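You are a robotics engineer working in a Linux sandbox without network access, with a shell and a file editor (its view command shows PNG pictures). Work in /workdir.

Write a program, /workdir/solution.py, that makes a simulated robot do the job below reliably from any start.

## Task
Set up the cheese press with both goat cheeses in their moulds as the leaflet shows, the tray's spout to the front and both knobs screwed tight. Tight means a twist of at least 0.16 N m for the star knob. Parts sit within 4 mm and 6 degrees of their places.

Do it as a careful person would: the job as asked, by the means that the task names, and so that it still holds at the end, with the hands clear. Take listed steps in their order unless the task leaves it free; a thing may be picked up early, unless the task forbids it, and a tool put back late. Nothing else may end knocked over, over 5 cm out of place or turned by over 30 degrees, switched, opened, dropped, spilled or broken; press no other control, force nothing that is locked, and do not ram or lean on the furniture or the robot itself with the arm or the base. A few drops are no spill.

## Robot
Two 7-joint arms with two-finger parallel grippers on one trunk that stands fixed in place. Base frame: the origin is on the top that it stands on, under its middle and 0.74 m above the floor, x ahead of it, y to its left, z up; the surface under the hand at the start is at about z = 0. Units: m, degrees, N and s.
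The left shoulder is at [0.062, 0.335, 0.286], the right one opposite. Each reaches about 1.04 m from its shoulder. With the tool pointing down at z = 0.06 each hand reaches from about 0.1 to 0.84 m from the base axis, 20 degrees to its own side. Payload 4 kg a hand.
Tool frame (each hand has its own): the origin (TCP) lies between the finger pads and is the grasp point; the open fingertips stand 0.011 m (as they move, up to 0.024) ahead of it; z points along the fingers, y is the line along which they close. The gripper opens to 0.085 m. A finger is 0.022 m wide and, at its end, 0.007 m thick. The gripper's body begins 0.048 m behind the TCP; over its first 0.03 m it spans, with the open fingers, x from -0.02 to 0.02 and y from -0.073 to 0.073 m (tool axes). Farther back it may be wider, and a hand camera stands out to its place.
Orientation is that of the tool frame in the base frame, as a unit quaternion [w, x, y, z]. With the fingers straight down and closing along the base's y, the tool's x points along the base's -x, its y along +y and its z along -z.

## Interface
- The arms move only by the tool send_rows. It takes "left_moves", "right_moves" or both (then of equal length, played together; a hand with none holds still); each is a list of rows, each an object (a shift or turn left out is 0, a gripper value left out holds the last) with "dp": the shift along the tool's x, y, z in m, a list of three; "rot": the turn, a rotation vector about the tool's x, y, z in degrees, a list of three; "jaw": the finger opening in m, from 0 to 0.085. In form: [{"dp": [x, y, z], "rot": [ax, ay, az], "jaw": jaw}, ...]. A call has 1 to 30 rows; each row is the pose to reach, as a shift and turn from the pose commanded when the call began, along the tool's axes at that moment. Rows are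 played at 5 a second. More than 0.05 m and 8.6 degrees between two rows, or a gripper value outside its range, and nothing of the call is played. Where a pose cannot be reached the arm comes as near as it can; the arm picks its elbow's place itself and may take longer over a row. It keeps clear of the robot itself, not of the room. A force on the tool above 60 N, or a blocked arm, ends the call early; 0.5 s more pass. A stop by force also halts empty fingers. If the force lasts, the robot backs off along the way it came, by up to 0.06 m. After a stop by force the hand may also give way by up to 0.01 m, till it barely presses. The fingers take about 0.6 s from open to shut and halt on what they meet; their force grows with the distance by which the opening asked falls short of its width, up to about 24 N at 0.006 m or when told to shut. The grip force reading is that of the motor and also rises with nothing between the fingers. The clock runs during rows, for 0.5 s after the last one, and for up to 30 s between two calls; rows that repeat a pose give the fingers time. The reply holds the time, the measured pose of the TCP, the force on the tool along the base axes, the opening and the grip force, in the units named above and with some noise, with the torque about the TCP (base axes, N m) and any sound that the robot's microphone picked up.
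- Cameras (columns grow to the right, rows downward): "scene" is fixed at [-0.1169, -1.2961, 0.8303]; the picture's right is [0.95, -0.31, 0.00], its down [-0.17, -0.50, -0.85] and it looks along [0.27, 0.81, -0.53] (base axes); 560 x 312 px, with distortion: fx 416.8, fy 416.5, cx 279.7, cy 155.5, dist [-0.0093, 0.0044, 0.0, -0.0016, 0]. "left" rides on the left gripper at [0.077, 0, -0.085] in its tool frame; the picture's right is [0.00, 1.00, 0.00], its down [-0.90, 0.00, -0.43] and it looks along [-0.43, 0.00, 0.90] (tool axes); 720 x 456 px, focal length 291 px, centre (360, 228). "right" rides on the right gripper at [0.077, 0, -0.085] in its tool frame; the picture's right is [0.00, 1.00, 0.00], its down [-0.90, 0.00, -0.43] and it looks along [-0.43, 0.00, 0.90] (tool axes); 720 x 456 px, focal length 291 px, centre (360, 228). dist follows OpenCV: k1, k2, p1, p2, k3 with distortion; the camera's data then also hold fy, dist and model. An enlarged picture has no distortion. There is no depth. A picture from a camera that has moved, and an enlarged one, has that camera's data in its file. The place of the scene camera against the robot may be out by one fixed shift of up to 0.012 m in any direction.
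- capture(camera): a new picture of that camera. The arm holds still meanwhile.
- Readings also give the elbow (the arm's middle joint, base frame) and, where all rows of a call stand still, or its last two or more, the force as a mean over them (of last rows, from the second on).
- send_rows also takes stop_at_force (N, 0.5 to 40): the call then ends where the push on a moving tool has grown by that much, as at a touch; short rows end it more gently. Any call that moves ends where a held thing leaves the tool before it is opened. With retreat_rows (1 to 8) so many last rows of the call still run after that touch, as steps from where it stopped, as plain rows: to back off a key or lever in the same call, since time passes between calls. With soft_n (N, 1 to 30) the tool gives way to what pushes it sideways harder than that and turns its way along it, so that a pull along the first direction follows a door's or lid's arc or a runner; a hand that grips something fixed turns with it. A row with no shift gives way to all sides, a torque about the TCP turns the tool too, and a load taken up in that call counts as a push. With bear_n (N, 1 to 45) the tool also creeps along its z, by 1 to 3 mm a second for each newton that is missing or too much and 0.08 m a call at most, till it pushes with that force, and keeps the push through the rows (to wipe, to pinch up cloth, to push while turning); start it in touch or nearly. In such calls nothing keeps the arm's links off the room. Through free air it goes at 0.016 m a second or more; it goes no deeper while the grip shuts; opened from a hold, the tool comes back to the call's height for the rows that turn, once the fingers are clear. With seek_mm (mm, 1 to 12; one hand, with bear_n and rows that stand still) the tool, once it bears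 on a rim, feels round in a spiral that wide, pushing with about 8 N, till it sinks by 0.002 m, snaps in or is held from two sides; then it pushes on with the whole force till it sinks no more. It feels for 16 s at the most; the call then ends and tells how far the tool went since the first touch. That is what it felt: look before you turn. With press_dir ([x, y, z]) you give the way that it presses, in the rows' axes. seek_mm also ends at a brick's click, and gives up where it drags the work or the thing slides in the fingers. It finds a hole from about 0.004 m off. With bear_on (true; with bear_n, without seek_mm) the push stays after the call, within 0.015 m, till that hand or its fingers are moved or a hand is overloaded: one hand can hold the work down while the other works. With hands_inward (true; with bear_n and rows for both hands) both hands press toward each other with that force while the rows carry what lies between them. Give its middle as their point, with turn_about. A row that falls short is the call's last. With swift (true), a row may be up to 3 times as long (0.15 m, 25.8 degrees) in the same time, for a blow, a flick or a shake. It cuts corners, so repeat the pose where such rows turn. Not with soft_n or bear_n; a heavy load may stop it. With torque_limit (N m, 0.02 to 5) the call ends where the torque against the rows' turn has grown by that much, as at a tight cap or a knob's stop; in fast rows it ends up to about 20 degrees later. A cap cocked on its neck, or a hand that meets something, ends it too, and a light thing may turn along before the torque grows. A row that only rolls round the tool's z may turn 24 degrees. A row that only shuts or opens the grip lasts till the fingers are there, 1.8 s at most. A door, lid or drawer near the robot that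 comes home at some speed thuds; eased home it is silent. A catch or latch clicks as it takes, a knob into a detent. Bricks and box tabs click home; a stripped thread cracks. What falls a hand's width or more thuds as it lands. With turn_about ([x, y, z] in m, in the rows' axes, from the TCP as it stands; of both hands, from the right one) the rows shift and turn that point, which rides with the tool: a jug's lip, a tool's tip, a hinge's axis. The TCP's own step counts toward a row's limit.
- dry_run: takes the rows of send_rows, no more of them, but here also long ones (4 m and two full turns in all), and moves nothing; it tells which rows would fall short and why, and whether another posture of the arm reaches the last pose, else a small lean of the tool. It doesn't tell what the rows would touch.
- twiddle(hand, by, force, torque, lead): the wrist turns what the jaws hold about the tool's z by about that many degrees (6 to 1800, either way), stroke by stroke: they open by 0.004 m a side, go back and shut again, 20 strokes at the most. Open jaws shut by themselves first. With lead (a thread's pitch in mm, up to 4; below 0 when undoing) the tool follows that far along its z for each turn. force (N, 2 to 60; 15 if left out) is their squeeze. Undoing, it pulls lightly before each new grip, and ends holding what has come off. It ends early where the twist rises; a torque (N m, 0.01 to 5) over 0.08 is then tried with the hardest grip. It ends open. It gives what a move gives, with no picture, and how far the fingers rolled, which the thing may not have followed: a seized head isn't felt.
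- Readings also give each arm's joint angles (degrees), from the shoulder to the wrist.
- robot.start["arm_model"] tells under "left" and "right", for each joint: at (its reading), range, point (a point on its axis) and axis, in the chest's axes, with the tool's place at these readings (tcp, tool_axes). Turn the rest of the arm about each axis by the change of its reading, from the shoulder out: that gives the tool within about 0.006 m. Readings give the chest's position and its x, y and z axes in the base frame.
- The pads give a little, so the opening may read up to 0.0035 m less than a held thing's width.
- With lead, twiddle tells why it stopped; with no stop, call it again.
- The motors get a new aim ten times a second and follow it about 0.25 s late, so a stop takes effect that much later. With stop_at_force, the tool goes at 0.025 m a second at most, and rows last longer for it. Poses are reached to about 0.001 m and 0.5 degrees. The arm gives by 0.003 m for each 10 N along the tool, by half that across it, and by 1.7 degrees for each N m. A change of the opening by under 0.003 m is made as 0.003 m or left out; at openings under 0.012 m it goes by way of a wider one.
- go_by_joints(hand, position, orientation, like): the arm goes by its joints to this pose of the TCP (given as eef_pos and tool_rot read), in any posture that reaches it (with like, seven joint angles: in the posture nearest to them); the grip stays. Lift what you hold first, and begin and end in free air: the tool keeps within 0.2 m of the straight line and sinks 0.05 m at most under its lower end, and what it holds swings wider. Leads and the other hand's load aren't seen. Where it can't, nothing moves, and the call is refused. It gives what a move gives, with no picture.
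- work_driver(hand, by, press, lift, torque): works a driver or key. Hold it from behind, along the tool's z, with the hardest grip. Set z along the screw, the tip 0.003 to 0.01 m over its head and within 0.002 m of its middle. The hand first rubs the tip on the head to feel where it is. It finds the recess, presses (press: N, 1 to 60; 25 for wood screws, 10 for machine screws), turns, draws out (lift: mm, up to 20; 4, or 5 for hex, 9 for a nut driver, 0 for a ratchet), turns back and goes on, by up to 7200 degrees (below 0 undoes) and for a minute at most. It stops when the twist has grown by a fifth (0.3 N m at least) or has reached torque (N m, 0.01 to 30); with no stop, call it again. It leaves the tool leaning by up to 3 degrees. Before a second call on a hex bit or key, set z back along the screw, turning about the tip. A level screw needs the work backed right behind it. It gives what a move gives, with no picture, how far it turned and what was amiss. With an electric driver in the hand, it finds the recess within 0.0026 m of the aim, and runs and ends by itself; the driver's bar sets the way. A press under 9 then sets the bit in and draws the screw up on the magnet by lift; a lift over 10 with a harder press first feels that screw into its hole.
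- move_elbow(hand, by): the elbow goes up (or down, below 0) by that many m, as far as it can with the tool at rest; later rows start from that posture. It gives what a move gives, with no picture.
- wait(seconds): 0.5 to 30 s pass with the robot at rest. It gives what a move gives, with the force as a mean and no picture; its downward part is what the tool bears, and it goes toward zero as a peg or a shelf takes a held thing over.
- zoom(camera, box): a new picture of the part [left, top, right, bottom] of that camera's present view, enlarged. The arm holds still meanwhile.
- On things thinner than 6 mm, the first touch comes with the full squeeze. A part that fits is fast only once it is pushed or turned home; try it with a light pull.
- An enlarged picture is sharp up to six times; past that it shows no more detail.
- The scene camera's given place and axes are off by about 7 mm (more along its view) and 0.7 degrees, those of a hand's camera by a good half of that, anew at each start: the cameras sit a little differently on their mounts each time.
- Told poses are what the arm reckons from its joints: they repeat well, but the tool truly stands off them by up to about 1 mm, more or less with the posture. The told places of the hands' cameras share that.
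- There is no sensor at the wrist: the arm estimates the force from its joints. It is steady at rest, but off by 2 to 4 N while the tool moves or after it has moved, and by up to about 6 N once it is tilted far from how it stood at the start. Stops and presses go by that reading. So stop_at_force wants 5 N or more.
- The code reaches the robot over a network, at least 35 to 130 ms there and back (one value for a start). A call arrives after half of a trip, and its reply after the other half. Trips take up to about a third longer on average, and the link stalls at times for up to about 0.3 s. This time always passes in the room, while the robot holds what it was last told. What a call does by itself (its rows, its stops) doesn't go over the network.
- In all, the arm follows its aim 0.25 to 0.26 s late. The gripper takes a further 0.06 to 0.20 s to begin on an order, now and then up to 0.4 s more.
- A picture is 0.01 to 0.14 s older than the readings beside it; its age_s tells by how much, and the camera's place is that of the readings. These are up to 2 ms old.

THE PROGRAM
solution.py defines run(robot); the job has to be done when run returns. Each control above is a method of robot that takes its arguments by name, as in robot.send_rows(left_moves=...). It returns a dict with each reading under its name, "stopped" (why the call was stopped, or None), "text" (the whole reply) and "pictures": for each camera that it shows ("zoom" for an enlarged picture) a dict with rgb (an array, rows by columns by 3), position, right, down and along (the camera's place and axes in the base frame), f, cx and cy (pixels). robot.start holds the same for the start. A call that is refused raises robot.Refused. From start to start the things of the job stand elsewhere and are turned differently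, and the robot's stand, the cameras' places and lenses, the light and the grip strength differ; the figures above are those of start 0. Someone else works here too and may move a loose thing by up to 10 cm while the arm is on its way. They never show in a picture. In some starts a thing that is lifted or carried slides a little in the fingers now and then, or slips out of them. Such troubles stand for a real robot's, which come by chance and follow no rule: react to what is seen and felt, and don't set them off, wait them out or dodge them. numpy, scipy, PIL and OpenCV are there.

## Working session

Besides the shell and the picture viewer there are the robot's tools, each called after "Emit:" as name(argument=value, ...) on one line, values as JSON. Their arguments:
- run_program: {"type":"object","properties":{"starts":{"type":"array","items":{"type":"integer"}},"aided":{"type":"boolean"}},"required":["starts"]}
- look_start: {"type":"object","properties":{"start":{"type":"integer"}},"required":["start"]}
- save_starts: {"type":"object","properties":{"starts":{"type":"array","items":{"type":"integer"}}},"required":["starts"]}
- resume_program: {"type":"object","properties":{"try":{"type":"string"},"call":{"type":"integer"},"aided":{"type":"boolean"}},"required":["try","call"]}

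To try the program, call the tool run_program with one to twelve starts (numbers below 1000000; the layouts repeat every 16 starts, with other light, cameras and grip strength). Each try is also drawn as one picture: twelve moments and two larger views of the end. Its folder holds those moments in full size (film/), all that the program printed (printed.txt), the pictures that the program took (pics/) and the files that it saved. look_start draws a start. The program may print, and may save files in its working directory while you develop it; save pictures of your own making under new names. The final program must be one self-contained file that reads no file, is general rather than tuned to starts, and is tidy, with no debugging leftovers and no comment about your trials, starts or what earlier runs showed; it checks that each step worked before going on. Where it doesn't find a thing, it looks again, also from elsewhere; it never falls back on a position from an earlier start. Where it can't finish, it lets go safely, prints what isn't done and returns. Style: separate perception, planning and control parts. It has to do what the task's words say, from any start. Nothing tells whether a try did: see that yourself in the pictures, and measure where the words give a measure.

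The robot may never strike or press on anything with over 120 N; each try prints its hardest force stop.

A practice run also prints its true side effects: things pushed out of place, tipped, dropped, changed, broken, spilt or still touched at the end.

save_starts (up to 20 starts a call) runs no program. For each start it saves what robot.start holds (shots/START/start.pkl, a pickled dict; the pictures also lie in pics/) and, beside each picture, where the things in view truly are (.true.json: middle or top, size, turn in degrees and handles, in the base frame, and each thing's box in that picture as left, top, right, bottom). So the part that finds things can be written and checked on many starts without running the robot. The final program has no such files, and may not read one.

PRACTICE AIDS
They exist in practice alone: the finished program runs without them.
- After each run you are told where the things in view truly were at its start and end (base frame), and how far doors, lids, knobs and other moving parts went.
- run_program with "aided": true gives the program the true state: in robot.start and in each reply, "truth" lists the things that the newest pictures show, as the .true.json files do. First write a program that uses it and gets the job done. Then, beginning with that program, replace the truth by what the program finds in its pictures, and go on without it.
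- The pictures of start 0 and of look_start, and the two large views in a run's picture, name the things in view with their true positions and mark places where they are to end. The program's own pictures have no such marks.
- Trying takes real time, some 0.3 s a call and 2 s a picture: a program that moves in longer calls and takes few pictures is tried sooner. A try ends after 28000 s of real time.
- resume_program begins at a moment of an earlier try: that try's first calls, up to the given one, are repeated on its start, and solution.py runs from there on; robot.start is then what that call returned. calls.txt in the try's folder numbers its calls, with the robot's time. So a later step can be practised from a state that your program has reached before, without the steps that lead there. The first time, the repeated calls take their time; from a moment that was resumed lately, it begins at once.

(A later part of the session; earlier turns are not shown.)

```bash
cd /workdir; cat src/30_perception.py src/32_fit.py
```

```text
# ----------------------------------------------------------------------------
# Perception: pictures
# ----------------------------------------------------------------------------

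def table_colour(rgb):
    """Colour of the table top, the bluest large surface in a picture."""
    pixels = cv2.blur(rgb, (5, 5))[::3, ::3].reshape(-1, 3) + 2.0
    red, green, blue = np.log(pixels).T
    plain = (np.abs(green - (red + blue) / 2) < 0.12) & (green > np.percentile(green, 30))
    bluest = np.percentile((blue - red)[plain], 85)
    return np.median(pixels[plain & (np.abs(blue - red - bluest) < 0.08)], axis=0)


class Camera:
    """What is known of a hand's camera: its colour balance and how it sits on its mount."""

    def __init__(self, picture):
        self.white = table_colour(picture["rgb"])
        self.lens = {key: picture[key] for key in ("f", "cx", "cy")}
        self.size = picture["rgb"].shape[1::-1]
        self.correction = np.zeros(6)
        self.calibrated = False


class Sight:
    """The geometry of a camera at one pose of its hand."""

    def __init__(self, camera, tool, opening, lens=None):
        lens = lens or camera.lens
        self.camera = camera
        self.tool = tool
        self.gripper = gripper_shape(opening)
        self.focal = lens["f"]
        self.centre = np.array([lens["cx"], lens["cy"]]) - 0.5

    @property
    def pose(self):
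        return self.tool @ CAMERA_MOUNT @ nudge(self.camera.correction)

    @property
    def eye(self):
        return self.pose[:3, 3]

    def project(self, points, pose=None):
        local = carry(inv(self.pose if pose is None else pose), points)
        return local[..., :2] / np.maximum(local[..., 2:], 1e-3) * self.focal + self.centre

    def rays(self, pixels):
        flat = (pixels - self.centre) / self.focal
        return np.c_[flat, np.ones(len(flat))] @ self.pose[:3, :3].T

    def shows(self, points):
        """Which points are in the picture and clear of the gripper."""
        pixels = self.project(points)
        shown = ((pixels > 4) & (pixels < np.subtract(self.camera.size, 5))).all(1)
        inverse = inv(self.tool)
        margin = (1.0 if self.camera.calibrated else 5.0) * MM
        shown[shown] = ~self.gripper.hides(carry(inverse, self.eye),
                                           carry(inverse, points[shown]), margin)
        return shown


class View(Sight):
    """A picture of a hand's camera."""

    def __init__(self, camera, picture, position, opening):
        axes = np.transpose([picture["right"], picture["down"], picture["along"]])
        rotation = Rotation.from_matrix(axes).as_matrix() @ CAMERA_MOUNT[:3, :3].T
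        super().__init__(camera, frame(position, rotation), opening, picture)
        balanced = ((picture["rgb"] + 2.0) / camera.white).astype(np.float32)
        self.image = cv2.GaussianBlur(balanced, (0, 0), 0.8)
        self.glare = (picture["rgb"][..., :2].min(2) > 245).astype(np.uint8)

    @cached_property
    def tint(self):
        red, green, blue = np.moveaxis(np.log(self.image), 2, 0)
        return np.dstack([red - blue, green - (red + blue) / 2, (red + green + blue) / 3])

    @cached_property
    def slopes(self):
        return [cv2.Sobel(self.image, -1, *order) / 8 for order in ((1, 0), (0, 1))]

    @cached_property
    def grain(self):
        """The slope that noise alone gives, and that an edge has to stand out from."""
        return max(np.median(norm(self.slopes[0][::4, ::4], axis=2)), 0.005)

    @cached_property
    def open_part(self):
        """Mask of the picture without the gripper."""
        width, height = self.camera.size
        pixels = np.stack(np.meshgrid(np.arange(2, width, 4), np.arange(2, height, 4)), -1)
        shown = self.shows(self.eye + 0.4 * self.rays(pixels.reshape(-1, 2)))
        return cv2.resize(shown.reshape(pixels.shape[:2]).astype(np.uint8), (width, height))

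    def mask(self, colour):
        low, high = np.transpose(colour)
        mask = cv2.inRange(self.tint, low, high) // 255
        return mask | self.glare if colour in (GREY, PAPER, STEEL, CREAM) else mask

    def table_points(self):
        """Points, on the table's plane, of the outlines of the large table-coloured areas."""
        mask = cv2.morphologyEx(self.mask(TABLE) & self.open_part, cv2.MORPH_OPEN, np.ones((7, 7)))
        outlines = cv2.findContours(mask, cv2.RETR_EXTERNAL, cv2.CHAIN_APPROX_SIMPLE)[0]
        pixels = [line[:, 0] for line in outlines if cv2.contourArea(line) > 6000]
        rays = unit(self.rays(np.vstack(pixels + [np.zeros((0, 2))])))
        rays = rays[rays[:, 2] < -0.35]
        return (self.eye - rays * self.eye[2] / rays[:, 2:])[:, :2]


def sample(image, pixels):
    """An image's values at an array of pixels with two leading axes."""
    return cv2.remap(image, pixels.astype(np.float32), None, cv2.INTER_LINEAR)


# ----------------------------------------------------------------------------
# Perception: fitting models to pictures
# ----------------------------------------------------------------------------

STEP = 0.5  # pixels between the samples across an edge


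def unhidden(view, points, things, margin=0.5 * MM):
    seen = view.shows(points)
    for thing in things:
        seen[seen] = ~thing.hides(view.eye, points[seen], margin)
    return seen


class Edges:
    """The visible edges of some things, and where the picture has edges near them."""

    def __init__(self, view, things, others, reach):
        points, tangents, self.total = [], [], 0
        for thing in things:
            local, along = thing.kind.shape.edges(carry(inv(thing.pose), view.eye))
            placed = carry(thing.pose, local)
            screens = [other for other in things + others if other is not thing]
            seen = unhidden(view, placed, screens)
            points.append(placed[seen])
            tangents.append(along[seen] @ thing.pose[:3, :3].T)
            self.total += len(local)
        self.view = view
        self.points = np.vstack(points)
        self.pixels = view.project(self.points)
        along = unit(view.project(self.points + 1e-4 * np.vstack(tangents)) - self.pixels)
        self.normals = np.c_[-along[:, 1], along[:, 0]]
        self.steps = np.arange(-np.ceil(reach), np.ceil(reach) + STEP / 2, STEP)
        if len(self.points):
            self.weights, self.offsets = self.peaks(along)

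    def peaks(self, along):
        """For each sample across each edge: how clearly an edge peaks there, and just where."""
        pixels = self.pixels[:, None] + self.steps[:, None] * self.normals[:, None]
        right, down = (sample(slope, pixels) for slope in self.view.slopes)
        across, aslant = (norm(right * way[:, None, :1] + down * way[:, None, 1:], axis=2)
                          for way in (self.normals, along))
        before, after = np.roll(across, 2, axis=1), np.roll(across, -2, axis=1)
        peak = (across >= np.roll(across, 1, axis=1)) & (across > np.roll(across, -1, axis=1))
        peak &= (across > before) & (across > after) & (across > 1.7 * aslant)
        peak[:, :2] = peak[:, -2:] = False
        clear = np.maximum(across - 2 * self.view.grain, 0)
        bend = np.minimum(before - 2 * across + after, -1e-9)
        return peak * clear / (clear + 0.012), self.steps + STEP * (before - after) / bend

    def shift_by(self, motion):
        """How far each edge moves along its normal when the things make this motion."""
        return ((self.view.project(carry(motion, self.points)) - self.pixels) * self.normals).sum(1)

    def agreement(self, shifts, blur):
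        """For each row of shifts, how well the shifted edges meet the picture's."""
        spread = np.exp(-0.5 * ((self.steps[:, None] - self.steps) / blur) ** 2)
        near = np.minimum(self.weights @ spread, 1)
        index = np.clip(np.rint((shifts - self.steps[0]) / STEP), 0, len(self.steps) - 1)
        return near[np.arange(len(self.points)), index.astype(int)].mean(-1)

    def nearest(self, blur):
        """The offset of the picture's edge that belongs to each point, and its weight."""
        merit = self.weights * np.exp(-0.5 * (self.offsets / blur) ** 2)
        pick = np.arange(len(self.points)), merit.argmax(1)
        return self.offsets[pick] * (merit[pick] > 0), merit[pick]


@dataclass
class Fit:
    pose: np.ndarray
    support: float      # share of the visible edges that the picture bears out
    visible: float      # share of the edges that are in view
    doubt: float = np.inf   # mm by which an error of one pixel leaves its place open
    edges: Edges = None


def fit(view, things, spread, others=(), pivot=None):
    """Moves the things, as one body, till their edges meet the picture's; fits the first's pose.

    `spread` is the uncertainty, in mm and degrees, in the axes of `pivot` or of the first thing.
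    """
    guess, spread, others = things[0].pose, np.array(spread, float), list(others)
    pivot = guess if pivot is None else pivot
    pixel = view.focal * MM / max(norm(guess[:3, 3] - view.eye), 0.05)
    size = max(norm(spread[:3]), np.radians(norm(spread[3:])) * things[0].kind.radius) * pixel
    random = np.random.default_rng(0)
    change = np.zeros(6)

    def motion(six):
        return pivot @ nudge(six) @ inv(pivot)

    def edges_at(six, reach):
        edges = Edges(view, [thing.moved(motion(six)) for thing in things], others, reach)
        if len(edges.points) < 12:
            return edges, None
        undo = inv(motion(six))
        return edges, np.transpose([edges.shift_by(motion(six + 0.1 * axis) @ undo) / 0.1
                                    for axis in np.eye(6)])

    for scale in (1.0, 0.4, 0.15):
        edges, slopes = edges_at(change, 3 * scale * size + 3)
        if slopes is None:
            return Fit(guess, 0.0, 0.0)
        samples = random.normal(size=(3000, 6)) * spread * scale
        samples[0] = 0
        score = edges.agreement(samples @ slopes.T, max(0.2 * scale * size, 0.6))
        score -= 0.004 * (((change + samples) / spread) ** 2).sum(1)
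        change = change + samples[score.argmax()]
    for blur in (1.5, 1.0, 0.8, 0.8):
        edges, slopes = edges_at(change, 4)
        if slopes is None:
            return Fit(guess, 0.0, 0.0)
        offsets, weights = edges.nearest(blur)
        change = change + np.linalg.solve((slopes.T * weights) @ slopes + np.diag(spread ** -2.0),
                                          slopes.T @ (weights * offsets) - change / spread ** 2)
    doubt = np.sqrt(np.diag(inv(slopes.T @ slopes + np.diag(spread ** -2.0)))[:2].max())
    return Fit(motion(change) @ guess, weights.mean(), len(weights) / edges.total, doubt, edges)


def colour_share(view, thing, others=()):
    """How well a thing has its colour where it should, and lacks it where it should not."""
    kind, share = thing.kind, 1.0
    mask = view.mask(kind.colour).astype(np.float32)
    from_top = unit(carry(inv(thing.pose), view.eye) - (0, 0, kind.height * MM))
    sunk = 0.75 if kind.fallen and from_top[2] < 0.4 else 1  # side on, its top does not show
    for wanted, probes in ((1, kind.probes), (0, kind.blanks)):
        points = carry(thing.pose, np.reshape(probes, (-1, 3)) * (1, 1, sunk) * MM)
        points = points[unhidden(view, points, others)]
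        if len(points):
            share *= 1 - np.abs(sample(mask, view.project(points)[None]) - wanted).mean()
        elif wanted:
            return 0.0
    return share


# ----------------------------------------------------------------------------
# Perception: finding parts on the table
# ----------------------------------------------------------------------------

BINS = 12  # directions of edges


class Plan:
    """A picture as seen from straight above, on level planes, over a stretch of the table."""

    def __init__(self, view, low, high, cell):
        self.view, self.low, self.cell = view, np.array(low), cell
        axes = [np.arange(start, end, cell) for start, end in zip(low, high)]
        self.spots = np.stack(np.meshgrid(*axes, indexing="ij"), -1)
        self.layers = {}

    def pixels(self, z):
        return self.view.project(np.dstack([self.spots, np.full(self.spots.shape[:2], z)]))

    def colour(self, colour, z, wanted):
        """Where the colour is, or where it is not; undecided where the picture does not tell."""
        if (colour, z, wanted) not in self.layers:
            pixels = self.pixels(z)
            shown = sample(self.view.open_part, pixels) > 0
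            right = sample(self.view.mask(colour), pixels) == wanted
            self.layers[colour, z, wanted] = np.where(shown, right, 0.75).astype(np.float32)
        return self.layers[colour, z, wanted]

    def edges(self, z):
        """For each direction, how clearly an edge of that direction runs near each spot."""
        if z not in self.layers:
            pixels = self.pixels(z)
            flat = sample(self.view.image, pixels)
            x, y = (cv2.Sobel(flat, -1, *order) / 8 for order in ((0, 1), (1, 0)))
            double = (x * x - y * y).sum(2) + 2j * (x * y).sum(2)
            clear = np.maximum(np.sqrt(np.abs(double)) - 2 * self.view.grain, 0)
            clear, angle = clear / (clear + 0.03), np.angle(double)
            shown = cv2.erode(sample(self.view.open_part, pixels), np.ones((3, 3))) > 0
            layers = [clear * np.maximum(np.cos(angle - 2 * np.pi * index / BINS), 0) ** 4
                      for index in range(BINS)]
            self.layers[z] = [cv2.blur(np.where(shown, layer, 0.2).astype(np.float32), (2, 2),
                                       anchor=(0, 0)) for layer in layers]
        return self.layers[z]

    def gather(self, layers, offsets):
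        """At each spot, the mean over the layers of their values at the offsets from it."""
        total = np.zeros(self.spots.shape[:2], np.float32)

        def window(offset):
            return tuple(slice(max(step, 0), max(size + min(step, 0), 0))
                         for step, size in zip(offset, total.shape))

        for layer, offset in zip(layers, offsets.astype(int).tolist()):
            total[window([-step for step in offset])] += layer[window(offset)]
        return total / len(offsets)

    def proposals(self, kind, level, allowed):
        """The likeliest poses, among the allowed spots, of a thing that stands at this level."""
        shape = kind.shape
        chosen = np.flatnonzero(np.isin((shape.points[:, 2] / MM).round(1), kind.outline))
        chosen = chosen[np.linspace(0, len(chosen) - 1, 56).astype(int)]
        points, tangents = shape.points[chosen], shape.tangents[chosen]
        paints = [(np.array(probes) * MM,
                   [self.colour(kind.colour, level + z * MM, wanted) for _, _, z in probes])
                  for wanted, probes in ((1, kind.probes), (0, kind.blanks)) if probes]
        turns = np.arange(0, kind.period or 1, np.degrees(1.5 * self.cell / (kind.radius * MM)))
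        best = np.zeros(self.spots.shape[:2], np.float32)
        best_yaw = np.zeros_like(best)
        for yaw in turns:
            turned = turn((0, 0, yaw)).T
            along = tangents @ turned
            bins = np.rint(np.arctan2(along[:, 0], -along[:, 1]) / np.pi * BINS).astype(int) % BINS
            layers = [self.edges(round(level + z, 4))[way] for z, way in zip(points[:, 2], bins)]
            score = self.gather(layers, np.floor((points @ turned)[:, :2] / self.cell))
            for probes, layers in paints:
                score *= self.gather(layers, np.rint((probes @ turned)[:, :2] / self.cell))
            best_yaw[score > best] = yaw
            best = np.maximum(best, score)
        best *= allowed
        poses = []
        for _ in range(kind.count + 3):
            spot = np.unravel_index(best.argmax(), best.shape)
            if best[spot] > 0.12:
                poses.append(upright(*self.spots[spot], level, best_yaw[spot]))
            best[norm(self.spots - self.spots[spot], axis=2) < max(0.02, kind.radius * MM / 3)] = 0
        return poses

    def fallen_proposals(self, kind, level, allowed):
        """Poses on its side for a part, at each patch that has its colour and about its size."""
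        lean, height = kind.fallen
        rest = frame((0, 0, level + height * MM), turn((0, lean, 0)))
        middle = carry(rest, (0, 0, kind.height / 2 * MM))
        patches = (self.colour(kind.colour, middle[2], 1) == 1) & allowed
        patches = cv2.morphologyEx(patches.astype(np.uint8), cv2.MORPH_OPEN, np.ones((3, 3)))
        _, _, sizes, centres = cv2.connectedComponentsWithStats(patches)
        areas = sizes[:, cv2.CC_STAT_AREA] * (self.cell / MM) ** 2
        shares = areas / (2 * kind.radius * kind.height)
        spots = self.low + self.cell * centres[(shares > 0.4) & (shares < 2.6), ::-1]
        return [upright(*spot, 0, yaw) @ shifted(rest, (-middle[0], 0, 0))
                for spot in spots for yaw in range(0, 360, 20)]


def settle(view, thing, others=(), doubt=3.0):
    """Fits a thing that rests at a known level; None if the picture does not bear it out.

    `doubt` is that of its place, in mm.
    """
    kind, z = thing.kind, thing.pose[2, 3]
    depth = 0.6 if view.camera.calibrated else 4.0
    swing = np.degrees(doubt / kind.radius) if kind.period or thing.lying else 0.01
    foot = levelled(thing.pose, z)
    pivot = thing.middle if thing.lying else foot
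    result = fit(view, [thing], (doubt, doubt, depth, 0.15, 0.15, swing), others, pivot)
    colour = colour_share(view, thing.at(result.pose), others)
    if thing.lying and thing.merit and result.support > 0.6:  # its ends lie in the shade
        colour = max(colour, 0.6)
    if result.support < 0.48 or result.visible < 0.25 or colour < 0.5:
        return None
    middle = carry(result.pose, (0, 0, kind.outline[0] * MM))
    slide = (view.eye - middle) * (z - result.pose[2, 3]) / (view.eye[2] - middle[2])
    return Thing(kind, levelled(shifted(result.pose, slide), z) @ inv(foot) @ thing.pose,
                 result.support * min(result.visible + 0.2, 1) * min(colour + 0.25, 1))


def overlap(first, second):
    """Whether two things would have to share some space."""
    def core(thing):
        points = thing.kind.shape.points * (0.6, 0.6, 0)
        return carry(thing.pose, np.vstack([points, (0, 0, 0)]) + (0, 0, 0.003))

    return (gap(first.middle, second.middle) < 0.03 or first.distance(core(second)).min() < 0
            or second.distance(core(first)).min() < 0)


def plan_of(view, table, cell):
    """The stretch of the table that a picture shows well."""
    around = 1.2 * view.eye[2] + 0.1
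    low = np.maximum(table.corners.min(0) - 0.12, view.eye[:2] - around)
    high = np.minimum(table.corners.max(0) + 0.12, view.eye[:2] + around)
    return Plan(view, low, np.maximum(high, low + 0.05), cell)


def detect(plan, kind, table, others, upset=False):
    """The things of one kind that a picture shows on the table, clear of the others.

    Only after an upset does it look for things that lie on their side as well.
    """
    spots = np.c_[plan.spots.reshape(-1, 2), np.full(plan.spots.size // 2, 0.003)]
    limits = [[-0.03], [0.1]] if kind is LEAFLET else 0
    allowed = (table.overhang(spots) < limits).all(0)
    for other in others:
        near = allowed & (norm(spots[:, :2] - other.pose[:2, 3], axis=1) < other.kind.radius * MM)
        allowed[near] = other.distance(spots[near]) > 0.01
    allowed = allowed.reshape(plan.spots.shape[:2])
    found = [settle(plan.view, Thing(kind, pose), others, plan.cell / MM) for level in kind.levels
             for pose in plan.proposals(kind, level * MM, allowed)]
    if upset and kind.fallen:
        found += [settle(plan.view, Thing(kind, pose), others, 4.0) for level in kind.levels
                  for pose in plan.fallen_proposals(kind, level * MM, allowed)]
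    kept = []
    for thing in sorted(filter(None, found), key=lambda thing: -thing.merit):
        if (thing.merit > (0.3 if kind is LEAFLET else 0.48)
                and not any(overlap(thing, other) for other in kept + others)):
            kept.append(thing)
    return kept


# ----------------------------------------------------------------------------
# Perception: the camera on its mount, the front of the press, the part in the hand
# ----------------------------------------------------------------------------

def calibrate(views, thing, others):
    """Works out how a camera sits on its hand from views of one thing. True if they agree."""
    camera = views[0].camera
    prior = np.r_[6, 6, 6, 1, 1, 1, 10, 10, 3, np.full(3 * len(views), 0.25)]
    values = np.r_[camera.correction, np.zeros(len(prior) - 6)]

    def placed(values):
        return thing.pose @ nudge((*values[6:8], 0, 0, 0, values[8]))

    for spread in ((7, 7, 5, 0.5, 0.5, 2), (1, 1, 1, 0.2, 0.2, 0.4)):
        matches = []
        for index, view in enumerate(views):
            result = fit(view, [thing.at(placed(values))], spread, others)
            if result.support > 0.45 and result.visible > 0.3:
                edges = result.edges
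                offsets, weights = edges.nearest(0.8)
                matches.append((index, carry(inv(result.pose), edges.points), edges.normals,
                                edges.pixels + offsets[:, None] * edges.normals, weights))
        if len(matches) < 3:
            break

        def misses(values):
            for index, points, normals, pixels, weights in matches:
                eye = shifted(views[index].tool @ CAMERA_MOUNT @ nudge(values[:6]),
                              values[9 + 3 * index:12 + 3 * index] * MM)
                seen = views[index].project(carry(placed(values), points), eye)
                yield ((seen - pixels) * normals).sum(1) * np.sqrt(weights)

        values = least_squares(lambda values: np.concatenate([*misses(values), values / prior]),
                               values, method="lm").x
        camera.correction = values[:6]
    else:
        _dbg("calibrated", thing.kind.name, len(matches), values.round(2), np.concatenate([*misses(values)]).std())
        scatter = np.concatenate([*misses(values)]).std()
        camera.calibrated = scatter < 0.7 and max(abs(values[9:])) < 2
    if not camera.calibrated:
        camera.correction = np.zeros(6)
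    return camera.calibrated


def face_points(base, side):
    """Points on a long face of the base: where its two labels would be, and between them."""
    labels = [(x, side * 62, z) for x, z in product(np.r_[-90:-29:5, 30:91:5], (12, 16, 20))]
    plain = [(x, side * 62, z) for x, z in product(np.r_[-16:17:4, -108, 108], (12, 16, 20))]
    return [carry(base.pose, np.array(points) * MM) for points in (labels, plain)]


def face_in_view(sight, base, side, others):
    """How squarely and how wholly a long face shows, from 0 to 1."""
    labels, plain = face_points(base, side)
    squarely = side * unit(sight.eye - labels.mean(0)) @ base.pose[:3, 1]
    wholly = min(unhidden(sight, points, others, 3 * MM).mean() for points in (labels, plain))
    return squarely * wholly


def label_sign(view, base, side, others):
    """1 if this long face shows the brass labels, -1 if it is plain, 0 if that is unclear."""
    if face_in_view(view, base, side, others) < 0.25:
        return 0
    shown = [points[unhidden(view, points, others, 3 * MM)] for points in face_points(base, side)]
    labels, plain = (sample(view.tint, view.project(points)[None])[0, :, 0] for points in shown)
    low, middle, high = np.percentile(labels, (25, 50, 75)) - np.median(plain)
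    _dbg("labels", side, round(low, 2), round(middle, 2), round(high, 2), round(np.median(plain), 2))
    return 1 if middle > 0.2 else -1 if max(-low, high) < 0.1 else 0


def held_pose(view, load):
    """The pose in the tool frame of the part in the fingers; None if it is not seen there."""
    guess = load.moved(view.tool)
    pads = view.tool @ frame((0, 0, fingertip(load.kind.grip.width * MM) - 0.007))
    roll = 6 if load.kind is KNOB else 0.5
    firm, *slid = (fit(view, [guess], spread, pivot=pads) for spread in (
        (1, 0.5, 0.7, 0.3, 0.7, roll), (3, 0.5, 3, 0.4, 4, roll), (6, 0.5, 5, 0.4, 10, roll)))
    best = max(slid, key=lambda result: result.support)
    best = best if best.support > firm.support + 0.05 else firm
    _dbg("held", load.kind.name, [round(r.support, 2) for r in (firm, *slid)], round(best.visible, 2), round(colour_share(view, guess.at(best.pose)), 2), ((inv(view.tool) @ best.pose)[:3, 3] / MM - load.pose[:3, 3] / MM).round(2), (view.tool[:3, :3].T @ guess.pose[:3, :3] @ turn_between(guess.pose, best.pose)).round(2))
    if best.support < (0.42 if colour_share(view, guess.at(best.pose)) >= 0.5 else 0.58):
        return None
    return inv(view.tool) @ best.pose
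```

```bash
cd /workdir; cat src/35_scene.py; cat dev/replay.py dev/rec.py
```

```text
# ----------------------------------------------------------------------------
# Perception: what stands where
# ----------------------------------------------------------------------------

class Table:
    """The table top as far as it has been seen: its outline, and a grid of spots on it."""

    def __init__(self, shoulders):
        spots = np.array(list(product(np.arange(-0.18, 0.9, 0.03), np.arange(-1.1, 1.1, 0.03))))
        near = np.min([norm(spots - shoulder[:2], axis=1) for shoulder in shoulders], axis=0)
        self.spots = np.c_[spots, 0 * near][(near < 0.8) & (near > 0.08)]
        self.looks = np.zeros(len(self.spots))
        self.bare = np.zeros(len(self.spots), bool)
        self.corners = np.zeros((0, 2))

    def absorb(self, view, things=()):
        points = np.vstack([self.corners, view.table_points()]).astype(np.float32)
        self.corners = cv2.approxPolyDP(cv2.convexHull(points), 0.003, True)[:, 0]
        covered = self.covered(view, things)
        self.looks += covered
        self.bare[covered] = sample(view.mask(TABLE), view.project(self.spots)[None])[0, covered]

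    def covered(self, sight, things):
        """The spots that a camera sees steeply enough to find a part there."""
        steep = norm(self.spots[:, :2] - sight.eye[:2], axis=1) < 1.25 * sight.eye[2]
        steep[steep] = unhidden(sight, self.spots[steep] + (0, 0, 0.01), things, 0.005)
        return steep

    def overhang(self, points):
        """How far points lie beyond the near edges, and beyond the far ones, where walls may be."""
        along = unit(np.roll(self.corners, -1, axis=0) - self.corners)
        outward = np.c_[along[:, 1], -along[:, 0]]
        beyond = points[:, :2] @ outward.T - (self.corners * outward).sum(1)
        far = outward[:, 0] > 0.3
        return np.array([beyond[:, edges].max(1, initial=-1) for edges in (~far, far)])

    def wall_room(self, point):
        """How far a point lies inside the far edges."""
        return -self.overhang(np.array([point]))[1, 0]

    def interest(self):
        """How much there is to learn by looking at each spot."""
        return 0.15 ** self.looks * np.exp(-np.maximum(self.overhang(self.spots), 0).sum(0) / 0.06)


class Scene:
    """What is known of the table and of everything on it."""

    def __init__(self, shoulders):
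        self.table = Table(shoulders)
        self.robot = Thing(Kind("robot", robot_shape(shoulders), radius=450), np.eye(4))
        self.leaflet = None
        self.base = None
        self.front = np.zeros(2)    # sum of the ways that pictures show the base to face
        self.loose = []
        self.fitted = {}            # by kind and number of the seat
        self.upset = False          # whether anything may have fallen over

    @property
    def press(self):
        return [self.base, *self.fitted.values()] if self.base else []

    @property
    def fixtures(self):
        return [self.robot] + [self.leaflet] * bool(self.leaflet)

    @property
    def front_known(self):
        return norm(self.front) > 1.5

    def things(self, *without):
        return [thing for thing in self.fixtures + self.press + self.loose if thing not in without]

    def of_kind(self, kind):
        return [thing for thing in self.loose if thing.kind is kind]

    def free_seats(self, kind):
        return [index for index in range(kind.count) if (kind, index) not in self.fitted]

    def support(self, kind, index):
        """The thing that holds a seat."""
        below = SEATS[kind][0]
        return self.base if below is BASE else self.fitted[below, index % below.count]

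    def seat(self, kind, index):
        places = SEATS[kind][1]
        return self.support(kind, index).pose @ frame(np.array(places[index % len(places)]) * MM)

    def complete(self):
        return bool(self.base) and all(len(self.of_kind(kind)) >= len(self.free_seats(kind))
                                       for kind in PARTS)

    def take_up(self, thing):
        self.loose.remove(thing)
        if thing.pose[2, 3] < 0.005:
            self.table.bare |= thing.distance(self.table.spots + (0, 0, 0.003)) < 0.02

    def absorb(self, view):
        """Takes in a picture from well above the table."""
        self.table.absorb(view, self.fixtures + self.press)
        plan = plan_of(view, self.table, 0.003)
        for leaflet in detect(plan_of(view, self.table, 0.006), LEAFLET, self.table, [self.robot]):
            if leaflet.merit > (self.leaflet.merit if self.leaflet else 0):
                self.leaflet = leaflet
        if self.front_known:
            self.track_press(view)
        else:
            for base in detect(plan, BASE, self.table, self.fixtures)[:1]:
                self.read_front(view, base)
        standing = self.fixtures + self.press
        self.loose = [thing for thing in (self.review(view, thing) for thing in self.loose)
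                      if thing and (thing.pose[2, 3] > 0.02
                                    or not any(overlap(thing, other) for other in standing))]
        for kind in PARTS:
            if sum(thing.merit > 0.6 for thing in self.of_kind(kind)) < len(self.free_seats(kind)):
                for new in detect(plan, kind, self.table, standing, self.upset):
                    rivals = [old for old in self.loose if overlap(old, new)]
                    if all(new.merit > old.merit for old in rivals):
                        self.loose = [old for old in self.loose if old not in rivals] + [new]
        _dbg("scene", [(t.kind.name[:4] + "_" * int(t.lying), *(t.pose[:2, 3] / MM).round().astype(int).tolist(), round(yaw_of(t.pose)), round(float(t.merit), 2)) for t in self.things(self.robot, *self.fitted.values())], self.front.round(1))

    def read_front(self, view, base):
        """Notes what a picture tells of the base, and turns it so that its labels face its -y."""
        others = self.things(self.base)
        seen = base.at(fit(view, [base], (3, 3, 6, 0.6, 0.6, 0.5), others).pose)
        for side in (-1, 1):
            sign = label_sign(view, seen, side, others)
            self.front += sign * side * base.pose[:2, 1]
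        if base.merit > (self.base.merit - 0.1 if self.base else 0):
            self.base = base
        if self.front @ self.base.pose[:2, 1] > 0:
            self.base.pose = self.base.pose @ upright(yaw=180)

    def review(self, view, thing):
        """A loose part as a picture with a clear view of it shows it; None if it has gone."""
        others = self.things(thing)
        if (gap(thing.pose, view.pose) > 0.9 * view.eye[2]
                or unhidden(view, thing.outline, others, 3 * MM).mean() < 0.75):
            return thing
        z = thing.pose[2, 3]
        levels = np.multiply(thing.kind.levels, MM) if z < 0.015 else [z]
        seen = [settle(view, thing.at(at_height(thing.pose, z)), others, 6.0) for z in levels]
        return max(filter(None, seen), key=lambda thing: thing.merit, default=None)

    def track_press(self, view, carried=()):
        """Measures the press anew, searching round about if it has moved. True if it was seen."""
        others = self.fixtures + self.loose + list(carried)
        doubt = 1.5 if view.camera.calibrated else 6.0
        result = fit(view, self.press, (doubt, doubt, doubt / 2, 0.1, 0.1, doubt / 3), others)
        _dbg("press", round(result.support, 2), round(result.visible, 2), round(result.doubt, 2), (result.pose[:3, 3] / MM).round(1), round(yaw_of(result.pose), 2))
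        if result.visible > 0.12 and result.support < 0.5:
            plan = plan_of(view, self.table, 0.003)
            near = norm(plan.spots - self.base.pose[:2, 3], axis=2) < 0.15
            for pose in [self.base.pose] + plan.proposals(BASE, 0.0, near):
                motion = facing(pose, yaw_of(self.base.pose), BASE) @ inv(self.base.pose)
                other = fit(view, [thing.moved(motion) for thing in self.press],
                            (4, 4, doubt / 2, 0.1, 0.1, 2), others)
                if other.visible > 0.12 and other.support > result.support + 0.05:
                    result = other
        if result.support < 0.42 or (result.visible < 0.12
                                     and (result.support < 0.6 or result.doubt > 0.5)):
            return False
        if view.camera.calibrated or gap(result.pose, self.base.pose) > 0.015:
            motion = levelled(result.pose, 0) @ inv(self.base.pose)
            for thing in self.press:
                thing.pose = motion @ thing.pose
        return True

    def measure(self, view, thing, doubt, carried=()):
        """Fits one part of the press by itself; None if the picture does not show it there."""
        others = self.things(thing) + list(carried)
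        swing = np.degrees(doubt / thing.kind.radius) if thing.kind.period else 0.01
        swing = 20 if thing.kind is KNOB else swing
        result = fit(view, [thing], (doubt, doubt, doubt / 2, doubt / 3, doubt / 3, swing), others)
        _dbg("measure", thing.kind.name, round(result.support, 2), round(result.visible, 2), round(colour_share(view, thing.at(result.pose), others), 2), ((inv(thing.pose) @ result.pose)[:3, 3] / MM).round(1), turn_between(thing.pose, result.pose).round(1))
        return result.pose if result.support > 0.45 and result.visible > 0.15 else None


def sits(seated, pose):
    """Whether a part that is seen at this pose counts as sitting on its seat."""
    if seated.kind is CHEESE:  # its mould guides it, and its follower presses it home
        return gap(pose, seated.pose) < 0.005
    return norm((pose - seated.pose)[:3, 3]) < 0.003 and lean_of(pose) < 4
exec(open('/workdir/dev/ds.py').read())
class FA:
    def __init__(s,st,name,cam):
        s.name=name; s.reach=Reach(st,name); s.camera=cam; s.load=None; s.pose=tool_pose(st[name+'_eef_pos'],0); s.opening=OPEN
    @property
    def twist(s): return s.reach.twist(s.pose)
def setup(run):
    st,cams,V=load(run); arms=[FA(st,h,cams[h]) for h in('left','right')]
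    for m in re.finditer(r'(?m)^\d+ \S+ \S+ capture (.).*\n(?:   #.*\n)*?   # calibrated [a-z ]+ \d \[([^\]]*)\]',open(run+'/log.txt').read()):
        c=cams['left' if m[1]=='l' else 'right']; c.saved=np.array(m[2].split(),float)[:6]
    sc=Scene([a.reach.shoulder for a in arms]); return st,cams,V,arms,sc,Planner(sc,arms)
def use_cal(cams):
    for c in cams.values():
        if hasattr(c,'saved'): c.correction=c.saved; c.calibrated=True


# ---- development recorder ----
import pickle as _pickle, time as _time
class _Rec:
    def __init__(s, robot):
        s.robot = robot; s.start = robot.start; s.Refused = robot.Refused; s.n = 0; s.last = dict(robot.start); s.log = open('log.txt', 'w'); s.t0 = _time.time()
        _pickle.dump({k: v for k, v in robot.start.items()}, open('start.pkl', 'wb'))
    def __getattr__(s, name):
        def f(**kw):
            r = getattr(s.robot, name)(**kw); s.n += 1
            s.last.update(r)
            h = kw.get('hand') or kw.get('camera') or ('left' if 'left_moves' in kw else 'right')
            rows = kw.get(h + '_moves', [])
            extra = [l[:260] for l in r['text'].split('\n') if not l.startswith(('left_', 'right_', 'right joints', 'left joints', 'chest', 'clock', 'taken', 'truth'))]
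            opts = {k: v for k, v in kw.items() if not k.endswith('_moves') and k not in ('hand', 'camera', 'box')}
            line = f"{s.n} t={s.last['clock']} real={_time.time()-s.t0:.0f} {name} {h[0]} n={len(rows)} {opts or ''}"
            if h + '_eef_pos' in r:
                line += f" p={[round(1000*x,1) for x in r[h+'_eef_pos']]} F={r[h+'_ft_force']} T={r[h+'_ft_torque'][2]} w={r[h+'_gripper_width']} g={r[h+'_grasp_force']} j={[round(x) for x in r[h+'_joint angles']]}"
            print(line, *extra, file=s.log, flush=True)
            if r.get('pictures'):
                st = {k: v for k, v in s.last.items() if k not in ('pictures', 'text', 'arm_model')}
                st['pic'] = {k: v for k, v in list(r['pictures'].values())[0].items() if k != 'rgb'}; st['call'] = (name, kw); st['n'] = s.n
                _pickle.dump(st, open(f'pics/{s.n:04d}.pkl', 'wb'))
            return r
        return f
_run = run
def run(robot):
    global _REC
    _REC = _Rec(robot)
    try: _run(_REC)
    except _Enough: print('aborted')
    print('setbacks:', _SB)
class _Enough(BaseException): pass
_SB = []
def _dbg(*a):
    np.set_printoptions(precision=2, suppress=True, linewidth=300, legacy='1.25')
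    print('   #', *a, file=_REC.log, flush=True)
    if a[0] == 'SETBACK':
        _SB.append(f'{_REC.n}:' + str(a[1]).replace('the ', '')[-42:])
        if len(_SB) > 9: raise _Enough
```

```bash
cd /workdir; cat src/40_planning.py
```

```text
# ----------------------------------------------------------------------------
# Planning
# ----------------------------------------------------------------------------

OPEN = 0.085
MAX_TWIST = 160
STROKE = 240        # degrees through which a hand rolls on a knob
TRAVEL = 0.178      # height at which the fingertips, or a load's underside, cross the table
WALL = 0.02         # how far a hand may stand out over a far edge of the table
TILTS = (0, -8, 8, -16, 16, -24, 24)        # of a hand against a part that stands
STEEP = (-35, 35, -45, 45, -55, 55, -65, 65)    # and against one that is to be stood up


class Reach:
    """Where an arm can go with its elbow up. Twist is 0 with the camera on the far side."""

    def __init__(self, start, name):
        model = start["arm_model"][name]
        chest = frame(start["chest position"], np.transpose(start["chest axes"]))
        joints = carry(chest, model["point"])
        self.shoulder = np.r_[joints[0, :2], joints[1, 2]]
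        self.upper = norm(joints[3] - joints[1])
        self.fore = norm(joints[5] - joints[3])
        self.hand = norm(carry(chest, model["tcp"]) - joints[5])
        bends = np.cos(np.radians(model["range"][3]))
        self.longest, self.shortest = np.sqrt(
            self.upper ** 2 + self.fore ** 2 + 2 * self.upper * self.fore * bends)
        self.wrist_bend = model["range"][5][1]
        self.swing_sense = np.sign(model["axis"][0][2])
        self.roll_sense = -np.sign(np.dot(model["axis"][6], model["tool_axes"][2]))

    def wrist(self, pose):
        return pose[:3, 3] - self.hand * pose[:3, 2] - self.shoulder

    def azimuth(self, pose):
        x, y, _ = self.wrist(pose)
        return np.degrees(np.arctan2(y, x))

    def twist(self, pose, near=0.0):
        return near + wrap(yaw_of(pose) - self.azimuth(pose) - 180 - near)

    def twisted(self, position, twist):
        """The upright pose with this twist."""
        return tool_pose(position, self.azimuth(tool_pose(position, 0)) + 180 + twist)

    def station(self, azimuth, radius, z, twist=0.0):
        return self.twisted(carry(upright(*self.shoulder[:2], z, azimuth), (radius, 0, 0)), twist)

    def margin(self, pose):
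        """About how far, in m, the pose lies inside the arm's range."""
        wrist = self.wrist(pose)
        span, level = norm(wrist), norm(wrist[:2])
        cosine = (span ** 2 + self.fore ** 2 - self.upper ** 2) / (2 * span * self.fore)
        rise = np.arctan2(wrist[2], level) - np.arccos(np.clip(cosine, -1, 1))
        forearm = np.r_[np.cos(rise) * wrist[:2] / level, np.sin(rise)]
        bend = np.degrees(np.arccos(np.clip(forearm @ pose[:3, 2], -1, 1)))
        return min(span - self.shortest, self.longest - span, (self.wrist_bend - bend) * 2 * MM,
                   level - 0.13)

    def lowered(self, pose):
        """The pose, or, where that is too far away, the highest one under it that is not."""
        while self.margin(pose) < 0.008 and norm(self.wrist(pose)[:2]) > 0.4 and pose[2, 3] > 0:
            pose = raised(pose, -0.005)
        return pose

    def crossing(self, start, twist, goal, bow=0.0):
        """Poses from start to goal that pass round the shoulder and spare the wrist's end stop."""
        yaws = [self.azimuth(start) + twist, self.azimuth(goal) + self.twist(goal)]
        leans = [upright(yaw=-yaw - 180) @ pose for yaw, pose in zip(yaws, (start, goal))]
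        radii = [norm(pose[:2, 3] - self.shoulder[:2]) for pose in (start, goal)]
        poses = []
        for share in np.linspace(0, 1, 19):
            spot = start[:3, 3] + share * (goal[:3, 3] - start[:3, 3])
            out = spot[:2] - self.shoulder[:2]
            radius = max(norm(out), min(np.interp(share, (0, 1), radii), 0.27))
            spot[:2] = self.shoulder[:2] + unit(out) * (radius + bow * np.sin(np.pi * share))
            yaw = np.interp(share, (0, 1), yaws) + 180
            rotation = turn((0, 0, yaw)) @ blend(*leans, share)[:3, :3]
            poses.append(self.lowered(frame(spot, rotation)))
        return poses


def arm_gap(reach, pose, other_reach, other_pose):
    """Level distance between two arms, each taken as the line from its shoulder to its hand."""
    lines = [np.linspace(arm.shoulder[:2], at[:2, 3], 12)
             for arm, at in ((reach, pose), (other_reach, other_pose))]
    return norm(lines[0][:, None] - lines[1], axis=2).min()


def effort(arm, pose):
    """About how many seconds an arm takes to a pose."""
    return max(gap(pose, arm.pose) / 0.2, abs(arm.reach.twist(pose) - arm.twist) / 40)


def in_line(pose, other):
    """Whether a hand passes close by the other pose on its way down to this one."""
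    return gap(withdrawn(pose, other[2, 3]), other) < 0.025


def hold_on(kind, yaw, tilt):
    """The tool's pose in the frame of a part that it holds, tilted about its closing line."""
    grip, sine, cosine = kind.grip, abs(np.sin(np.radians(tilt))), np.cos(np.radians(tilt))
    lowest = grip.tips * (0.55 if tilt in STEEP else 1)
    pads = tool_pose((0, 0, (lowest + 11 * sine + 7 * cosine) * MM), yaw)
    return (pads @ frame((-grip.setback * MM, 0, 0), turn((0, tilt + grip.lean, 0)))
            @ frame((0, 0, 0.007 - fingertip(grip.width * MM))))


def hold_of(load):
    """The tool's pose on its load. Where the rods fix the hand's lean, the part levels itself."""
    hold = inv(load.pose)
    tilt = turn_between(hold, hold_on(load.kind, yaw_of(hold), 0))
    if load.kind.grip.lean and norm(tilt) < 6:
        return frame(rotation=turn(hold[:3, :3] @ tilt)) @ hold
    return hold


def turned_alike(pose, kind):
    """The poses that a part's symmetry makes as good as this one."""
    step = kind.period if kind.period > 90 else 15
    return [pose @ upright(yaw=yaw) for yaw in np.arange(0, 360, step)]


def holds_on(thing):
    """The holds on a loose part, each with the poses of the tool that give it."""
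    kind = thing.kind
    if thing.lying:
        holds = [hold_on(kind, yaw, tilt) for yaw, tilt in product((0, 180), STEEP)]
        balls = hand_balls(kind.grip.release * MM)
        return [(hold, [thing.pose @ hold]) for hold in holds
                if lean_of(thing.pose @ hold) > 110 and underside(hold, balls) > 0.001]
    holds = [hold_on(kind, yaw, tilt) for yaw, tilt in product(kind.grip.yaws, TILTS)]
    return [(hold, [pose @ hold for pose in turned_alike(thing.pose, kind)]) for hold in holds]


def bulk(opening, load=None):
    """Balls in the tool frame that fill out the hand and outline its load."""
    if load is None:
        return hand_balls(opening)
    points = load.kind.shape.points[::5]
    points = carry(load.pose, np.vstack([points, points * (1, 1, 0)]))
    return np.vstack([hand_balls(opening), np.c_[points, np.zeros(len(points))]])


def swept(poses, balls):
    """The middles and radii of the balls at all of these poses."""
    middles = np.vstack([carry(pose, balls[:, :3]) for pose in poses])
    return middles, np.tile(balls[:, 3], len(poses))


def underside(pose, balls):
    """The height of the lowest point of a hand."""
    return (carry(pose, balls[:, :3])[:, 2] - balls[:, 3]).min()


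def travel_height(pose, balls):
    """The height of the TCP at which everything on a hand clears the press."""
    return TRAVEL + pose[2, 3] - underside(pose, balls)


def overhead(reach, pose, balls):
    """The pose over a working pose that the hand comes to and looks from."""
    return reach.lowered(withdrawn(pose, max(travel_height(pose, balls), pose[2, 3] + 0.02)))


def best_first(options):
    """Sorts tuples that begin with a cost, and leaves out those whose cost is infinite."""
    feasible = [option for option in options if option[0] < np.inf]
    return sorted(feasible, key=lambda option: option[0])


@dataclass
class Pick:
    """A way to take a part."""
    cost: float
    arm: object
    thing: Thing
    pose: np.ndarray    # of the tool
    hold: np.ndarray    # of the tool in the part's frame
    place: np.ndarray   # of the tool at the seat; None where the part has to be put aside first


class Planner:
    """Chooses where to look from, which hand takes a part and how, and the ways between."""

    def __init__(self, scene, arms):
        self.scene = scene
        self.arms = arms
        self.failures = []  # arms, the poses at which they had no luck, and the cost of a repeat

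    def other(self, arm):
        return self.arms[arm is self.arms[0]]

    # Costs

    def over_edge(self, poses, balls):
        points, radii = swept(poses, balls)
        return (self.scene.table.overhang(points)[1] + radii).max()

    def crowding(self, poses, balls, least, ample, without=None, wall=WALL):
        """A cost for each thing that the balls come nearer to than is ample; inf under `least`."""
        points, radii = swept(poses, balls)
        over_edge = self.over_edge(poses, balls)
        if over_edge > wall or (points[:, 2] - radii).min() < -0.001:
            return np.inf
        cost = max(over_edge + 0.02, 0) / 0.02
        for thing in self.scene.things(without):
            near = norm(points[:, :2] - thing.pose[:2, 3], axis=1) < thing.kind.radius * MM + 0.1
            room = (thing.distance(points[near]) - radii[near]).min(initial=1)
            cost += np.inf if room < least else 3 * max(1 - room / ample, 0) ** 2
        return cost

    def ill_luck(self, arm, pose):
        """A cost for being like the poses that have failed."""
        def likeness(failed):
            return np.exp(-(norm(turn_between(pose, failed)) / 18) ** 2)

        return sum(0.5 + (tried is arm) * cost * likeness(failed)
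                   for tried, failed, cost in self.failures if in_line(pose, failed))

    def stance(self, arm, pose, opening, lift, without=None):
        """What it costs to work at a pose, and to come to it from `lift` above."""
        margin = min(arm.reach.margin(pose), arm.reach.margin(raised(pose, lift)))
        twist, balls = abs(arm.reach.twist(pose)), hand_balls(opening)
        if margin < 0.006 or twist > MAX_TWIST:
            return np.inf
        top = overhead(arm.reach, pose, balls)
        column = [blend(pose, top, share ** 2) for share in np.linspace(0, 1, 8)]
        trespass = max(0.33 - norm(pose[:2, 3] - self.other(arm).reach.shoulder[:2]), 0)
        return (2 * max(1 - margin / 0.05, 0) + (twist / MAX_TWIST) ** 4 + 12 * trespass
                + self.ill_luck(arm, pose) + self.crowding(column, balls, 0.0015, 0.02, without))

    # Ways

    def route(self, arm, goal, pick=None):
        """Legs up, across and down from where the arm is, or from a pick; None without a way."""
        start, twist, load = arm.pose, arm.twist, arm.load
        if pick:
            start, load = pick.pose, pick.thing.at(inv(pick.hold))
            twist = arm.reach.twist(start)
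        balls = bulk(OPEN, load)
        wall = max(WALL, self.over_edge([start], balls) + 0.003)
        lowest = max(max(pose[2, 3], travel_height(pose, balls)) for pose in (start, goal))
        best, best_cost = None, np.inf
        for rise, bow in product((0, 0.06, 0.12, 0.18), (0, -0.05, -0.1, 0.1)):
            cost = 6 * rise + 4 * abs(bow)
            if cost < best_cost:
                poses = arm.reach.crossing(withdrawn(start, lowest + rise), twist,
                                           withdrawn(goal, lowest + rise), bow)
                cost += self.crowding(poses[1:], balls, 0.004, 0.025, pick and pick.thing, wall)
                if cost < best_cost and min(map(arm.reach.margin, poses[1:-1])) > 0:
                    best, best_cost = poses, cost
        return best and [[start, best[0]], best, [best[-1], goal]]

    def in_the_open(self, pose):
        """Whether a hand here is well clear of the walls and of the mast."""
        return self.scene.table.wall_room(pose[:3, 3]) > 0.13 and norm(pose[:2, 3]) > 0.2

    def parkings(self, arm, poses):
        """Better places than its own for the other arm to wait while this one passes the poses."""
        idle = self.other(arm)

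        def room(spot):
            return min(arm_gap(arm.reach, pose, idle.reach, spot) for pose in poses)

        def cost(spot):
            over_edge = max(self.scene.table.overhang(spot[None, :3, 3])[0, 0] + 0.1, 0)
            return 0.15 * over_edge + 0.003 * effort(idle, spot) - min(room(spot), 0.4)

        present = room(idle.pose)
        if present > 0.3:
            return []
        spots = [idle.reach.station(azimuth, 0.26, 0.42) for azimuth in range(-110, 111, 10)]
        return sorted((spot for spot in spots if self.in_the_open(spot)
                       and room(spot) > present + 0.02), key=cost)

    # Places to look from

    def lookouts(self):
        """(cost, arm, pose) for the places to look for parts from, the most promising first."""
        table, options = self.scene.table, []
        interest, tall = table.interest(), self.scene.fixtures + self.scene.press
        for arm, azimuth, radius, twist in product(self.arms, range(-108, 109, 18),
                                                   (0.26, 0.38, 0.5), (-120, -60, 0, 60, 120)):
            pose = arm.reach.station(azimuth, radius, 0.36, twist)
            if (arm.reach.margin(pose) > 0.01 and self.in_the_open(pose) and not arm.load
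                    and table.overhang(pose[None, :3, 3])[0, 0] < 0.08):
                gain = interest[table.covered(Sight(arm.camera, pose, OPEN), tall)].sum()
                other = self.other(arm)
                in_the_way = arm_gap(arm.reach, pose, other.reach, other.pose) < 0.3
                options.append((-gain / (6 + effort(arm, pose) + 4 * in_the_way), arm, pose))
        return best_first(options)

    def base_lookouts(self):
        """(cost, arm, pose) for the places that show the base and a long face of it."""
        base, options = self.scene.base, []
        for arm, side, along, away, twist in product(self.arms, (-1, 1), (-0.1, 0, 0.1),
                                                     (0.14, 0.22, 0.3), range(-150, 151, 30)):
            pose = arm.reach.twisted(carry(base.pose, (along, side * away, 0.21)), twist)
            if (arm.reach.margin(pose) > 0.01 and self.in_the_open(pose) and not arm.load
                    and effort(arm, pose) > 0.4
                    and self.crowding([pose], hand_balls(OPEN), 0.02, 0.02) < np.inf):
                sight = Sight(arm.camera, pose, OPEN)
                whole = sight.shows(carry(base.pose, BASE.shape.points)).mean()
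                merit = whole * face_in_view(sight, base, side, self.scene.things(base))
                options.append((0.02 * effort(arm, pose) - merit, arm, pose))
        return best_first(options)

    def calibration_poses(self, arm, thing):
        """Poses over a thing that differ in turn, height and place; None if there is no room."""
        x, y = thing.pose[:2, 3] - arm.reach.shoulder[:2]
        radius, sense = np.clip(np.hypot(x, y), 0.28, 0.6), 1 if arm.twist < 0 else -1
        poses = [arm.reach.station(np.degrees(np.arctan2(y, x) + sense * aside / radius), radius, z,
                                   sense * twist)
                 for aside, z, twist in ((0, 0.21, -100), (0.1, 0.3, -30), (-0.08, 0.2, 30),
                                         (0, 0.29, 100))]
        outline = carry(thing.pose, thing.kind.shape.points)
        shown = min(Sight(arm.camera, pose, OPEN).shows(outline).mean() for pose in poses)
        usable = (shown > 0.4 and min(map(arm.reach.margin, poses)) > 0.005
                  and self.crowding(poses, hand_balls(OPEN), 0.015, 0.015) < 2)
        return poses if usable else None

    def sighting(self, arm, pose):
        """A pose over this one, or beside that, from which the base shows past the load."""
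        balls = bulk(OPEN, arm.load)
        above = overhead(arm.reach, pose, balls)
        outline = carry(self.scene.base.pose, BASE.shape.points)

        def cost(pose):
            sight = Sight(arm.camera, pose, arm.opening)
            screens = [arm.load.moved(pose), *self.scene.fitted.values()]
            shown = unhidden(sight, outline, screens, 2 * MM).mean()
            return (self.stance(arm, pose, OPEN, 0) + self.crowding([pose], balls, 0, 0.02)
                    + 5 * gap(pose, above) + gap(pose, arm.pose) - 20 * min(shown, 0.28))

        shifts = [(0, 0, 0), (-0.08, 0, 0)] + [(0, y, 0) for y in (-0.11, 0.11, -0.16, 0.16)]
        return min((above @ frame(shift) for shift in shifts), key=cost)

    # Taking and setting down

    def placings(self, arm, kind, hold, seats):
        """(cost, key, tool pose) for each way to set a held part on the seats, the best first."""
        options = []
        for key, seat in seats:
            lift = max(TRAVEL - 0.01 - seat[2, 3], 0.02) if seat[2, 3] > 0.02 else 0.08
            for pose in turned_alike(seat, kind):
                cost = self.stance(arm, pose @ hold, kind.grip.release * MM, lift)
                options.append((cost, key, pose @ hold))
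        return best_first(options)

    def seatings(self, arm, kind, hold):
        """The ways to set a held part into the press."""
        if tilted(hold):
            return []
        seats = [(index, raised(self.scene.seat(kind, index), kind.grip.drop * MM))
                 for index in self.scene.free_seats(kind)]
        return self.placings(arm, kind, hold, seats)

    def asides(self, arm, kind, hold):
        """The ways to put a held part on the table, where a hand that can seat it can take it."""
        table, things = self.scene.table, self.scene.things()
        regrips = list(product(self.arms, [hold_on(kind, yaw, 0) for yaw in kind.grip.yaws]))
        regrips = [(taker, regrip) for taker, regrip in regrips
                   if self.seatings(taker, kind, regrip)] or regrips
        spots = table.spots[table.bare]
        rooms = np.min([norm(spots[:, None] - table.spots[~table.bare], axis=2).min(1)]
                       + [thing.distance(spots + (0, 0, 0.01)) for thing in things], axis=0)
        options = []
        for spot, room in zip(spots, rooms - kind.radius * MM):
            pose = tool_pose(spot + (0, 0, 0.05), 0)
            margin = min(arm.reach.margin(pose),
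                         max(taker.reach.margin(pose) for taker, _ in regrips))
            if room > 0.005 and margin > 0.02:
                options.append((0.03 * gap(pose, arm.pose) - min(room, 0.06) - min(margin, 0.08)
                                + 0.4 * max(0.18 - spot[0], 0), spot))
        chosen = []
        for _, spot in best_first(options):
            if len(chosen) < 5 and all(norm(spot - other) > 0.05 for other in chosen):
                chosen.append(spot)
        yaws = range(0, int(kind.period), 45) if kind.period > 90 else (0,)
        seats = [[(None, upright(*spot, yaw))] for spot in chosen for yaw in yaws]
        return best_first(
            (cost + onward, None, pose) for seat in seats
            for onward, _, _ in best_first(way for taker, regrip in regrips
                                           for way in self.placings(taker, kind, regrip, seat))[:1]
            for cost, _, pose in self.placings(arm, kind, hold, seat))

    def picks(self, kind):
        """The ways to take a loose part of this kind, the best first."""
        options, lift = [], max(kind.height - kind.grip.tips + 20, 50) * MM
        for arm, thing in product(self.arms, self.scene.of_kind(kind)):
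            for hold, poses in holds_on(thing):
                seatings = self.seatings(arm, kind, hold)
                onward, _, place = seatings[0] if seatings else (38 - lean_of(hold) / 6, None, None)
                for pose in poses:
                    cost = (self.stance(arm, pose, kind.grip.opening * MM, lift, thing) + onward
                            + 0.1 * effort(arm, pose) - 2 * thing.merit
                            + 15 * (not arm.camera.calibrated) + 12 * (1 + pose[2, 2]))
                    options.append(Pick(cost, arm, thing, pose, hold, place))
        return sorted((pick for pick in options if pick.cost < np.inf), key=lambda pick: pick.cost)

    def turnings(self, knob):
        """(cost, arm, tool pose) for the ways to take hold of a knob on its rod."""
        hold = hold_on(KNOB, 0, 0)
        return best_first(
            (cost + 0.4 * effort(arm, pose) + 15 * (not arm.camera.calibrated), arm, pose)
            for arm in self.arms
            for cost, _, pose in self.placings(arm, KNOB, hold, [(None, knob.pose)]))

    def roll_range(self, arm):
        """The twists between which a hand on a knob can roll freely."""
        def free(twist):
            pose = arm.reach.twisted(arm.pose[:3, 3], twist)
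            return self.crowding([pose], hand_balls(KNOB.grip.opening * MM), 0.0015, 0.02) < np.inf

        return [[arm.twist, *takewhile(free, np.linspace(arm.twist, end, 12))][-1]
                for end in (-STROKE / 2, STROKE / 2)]
```

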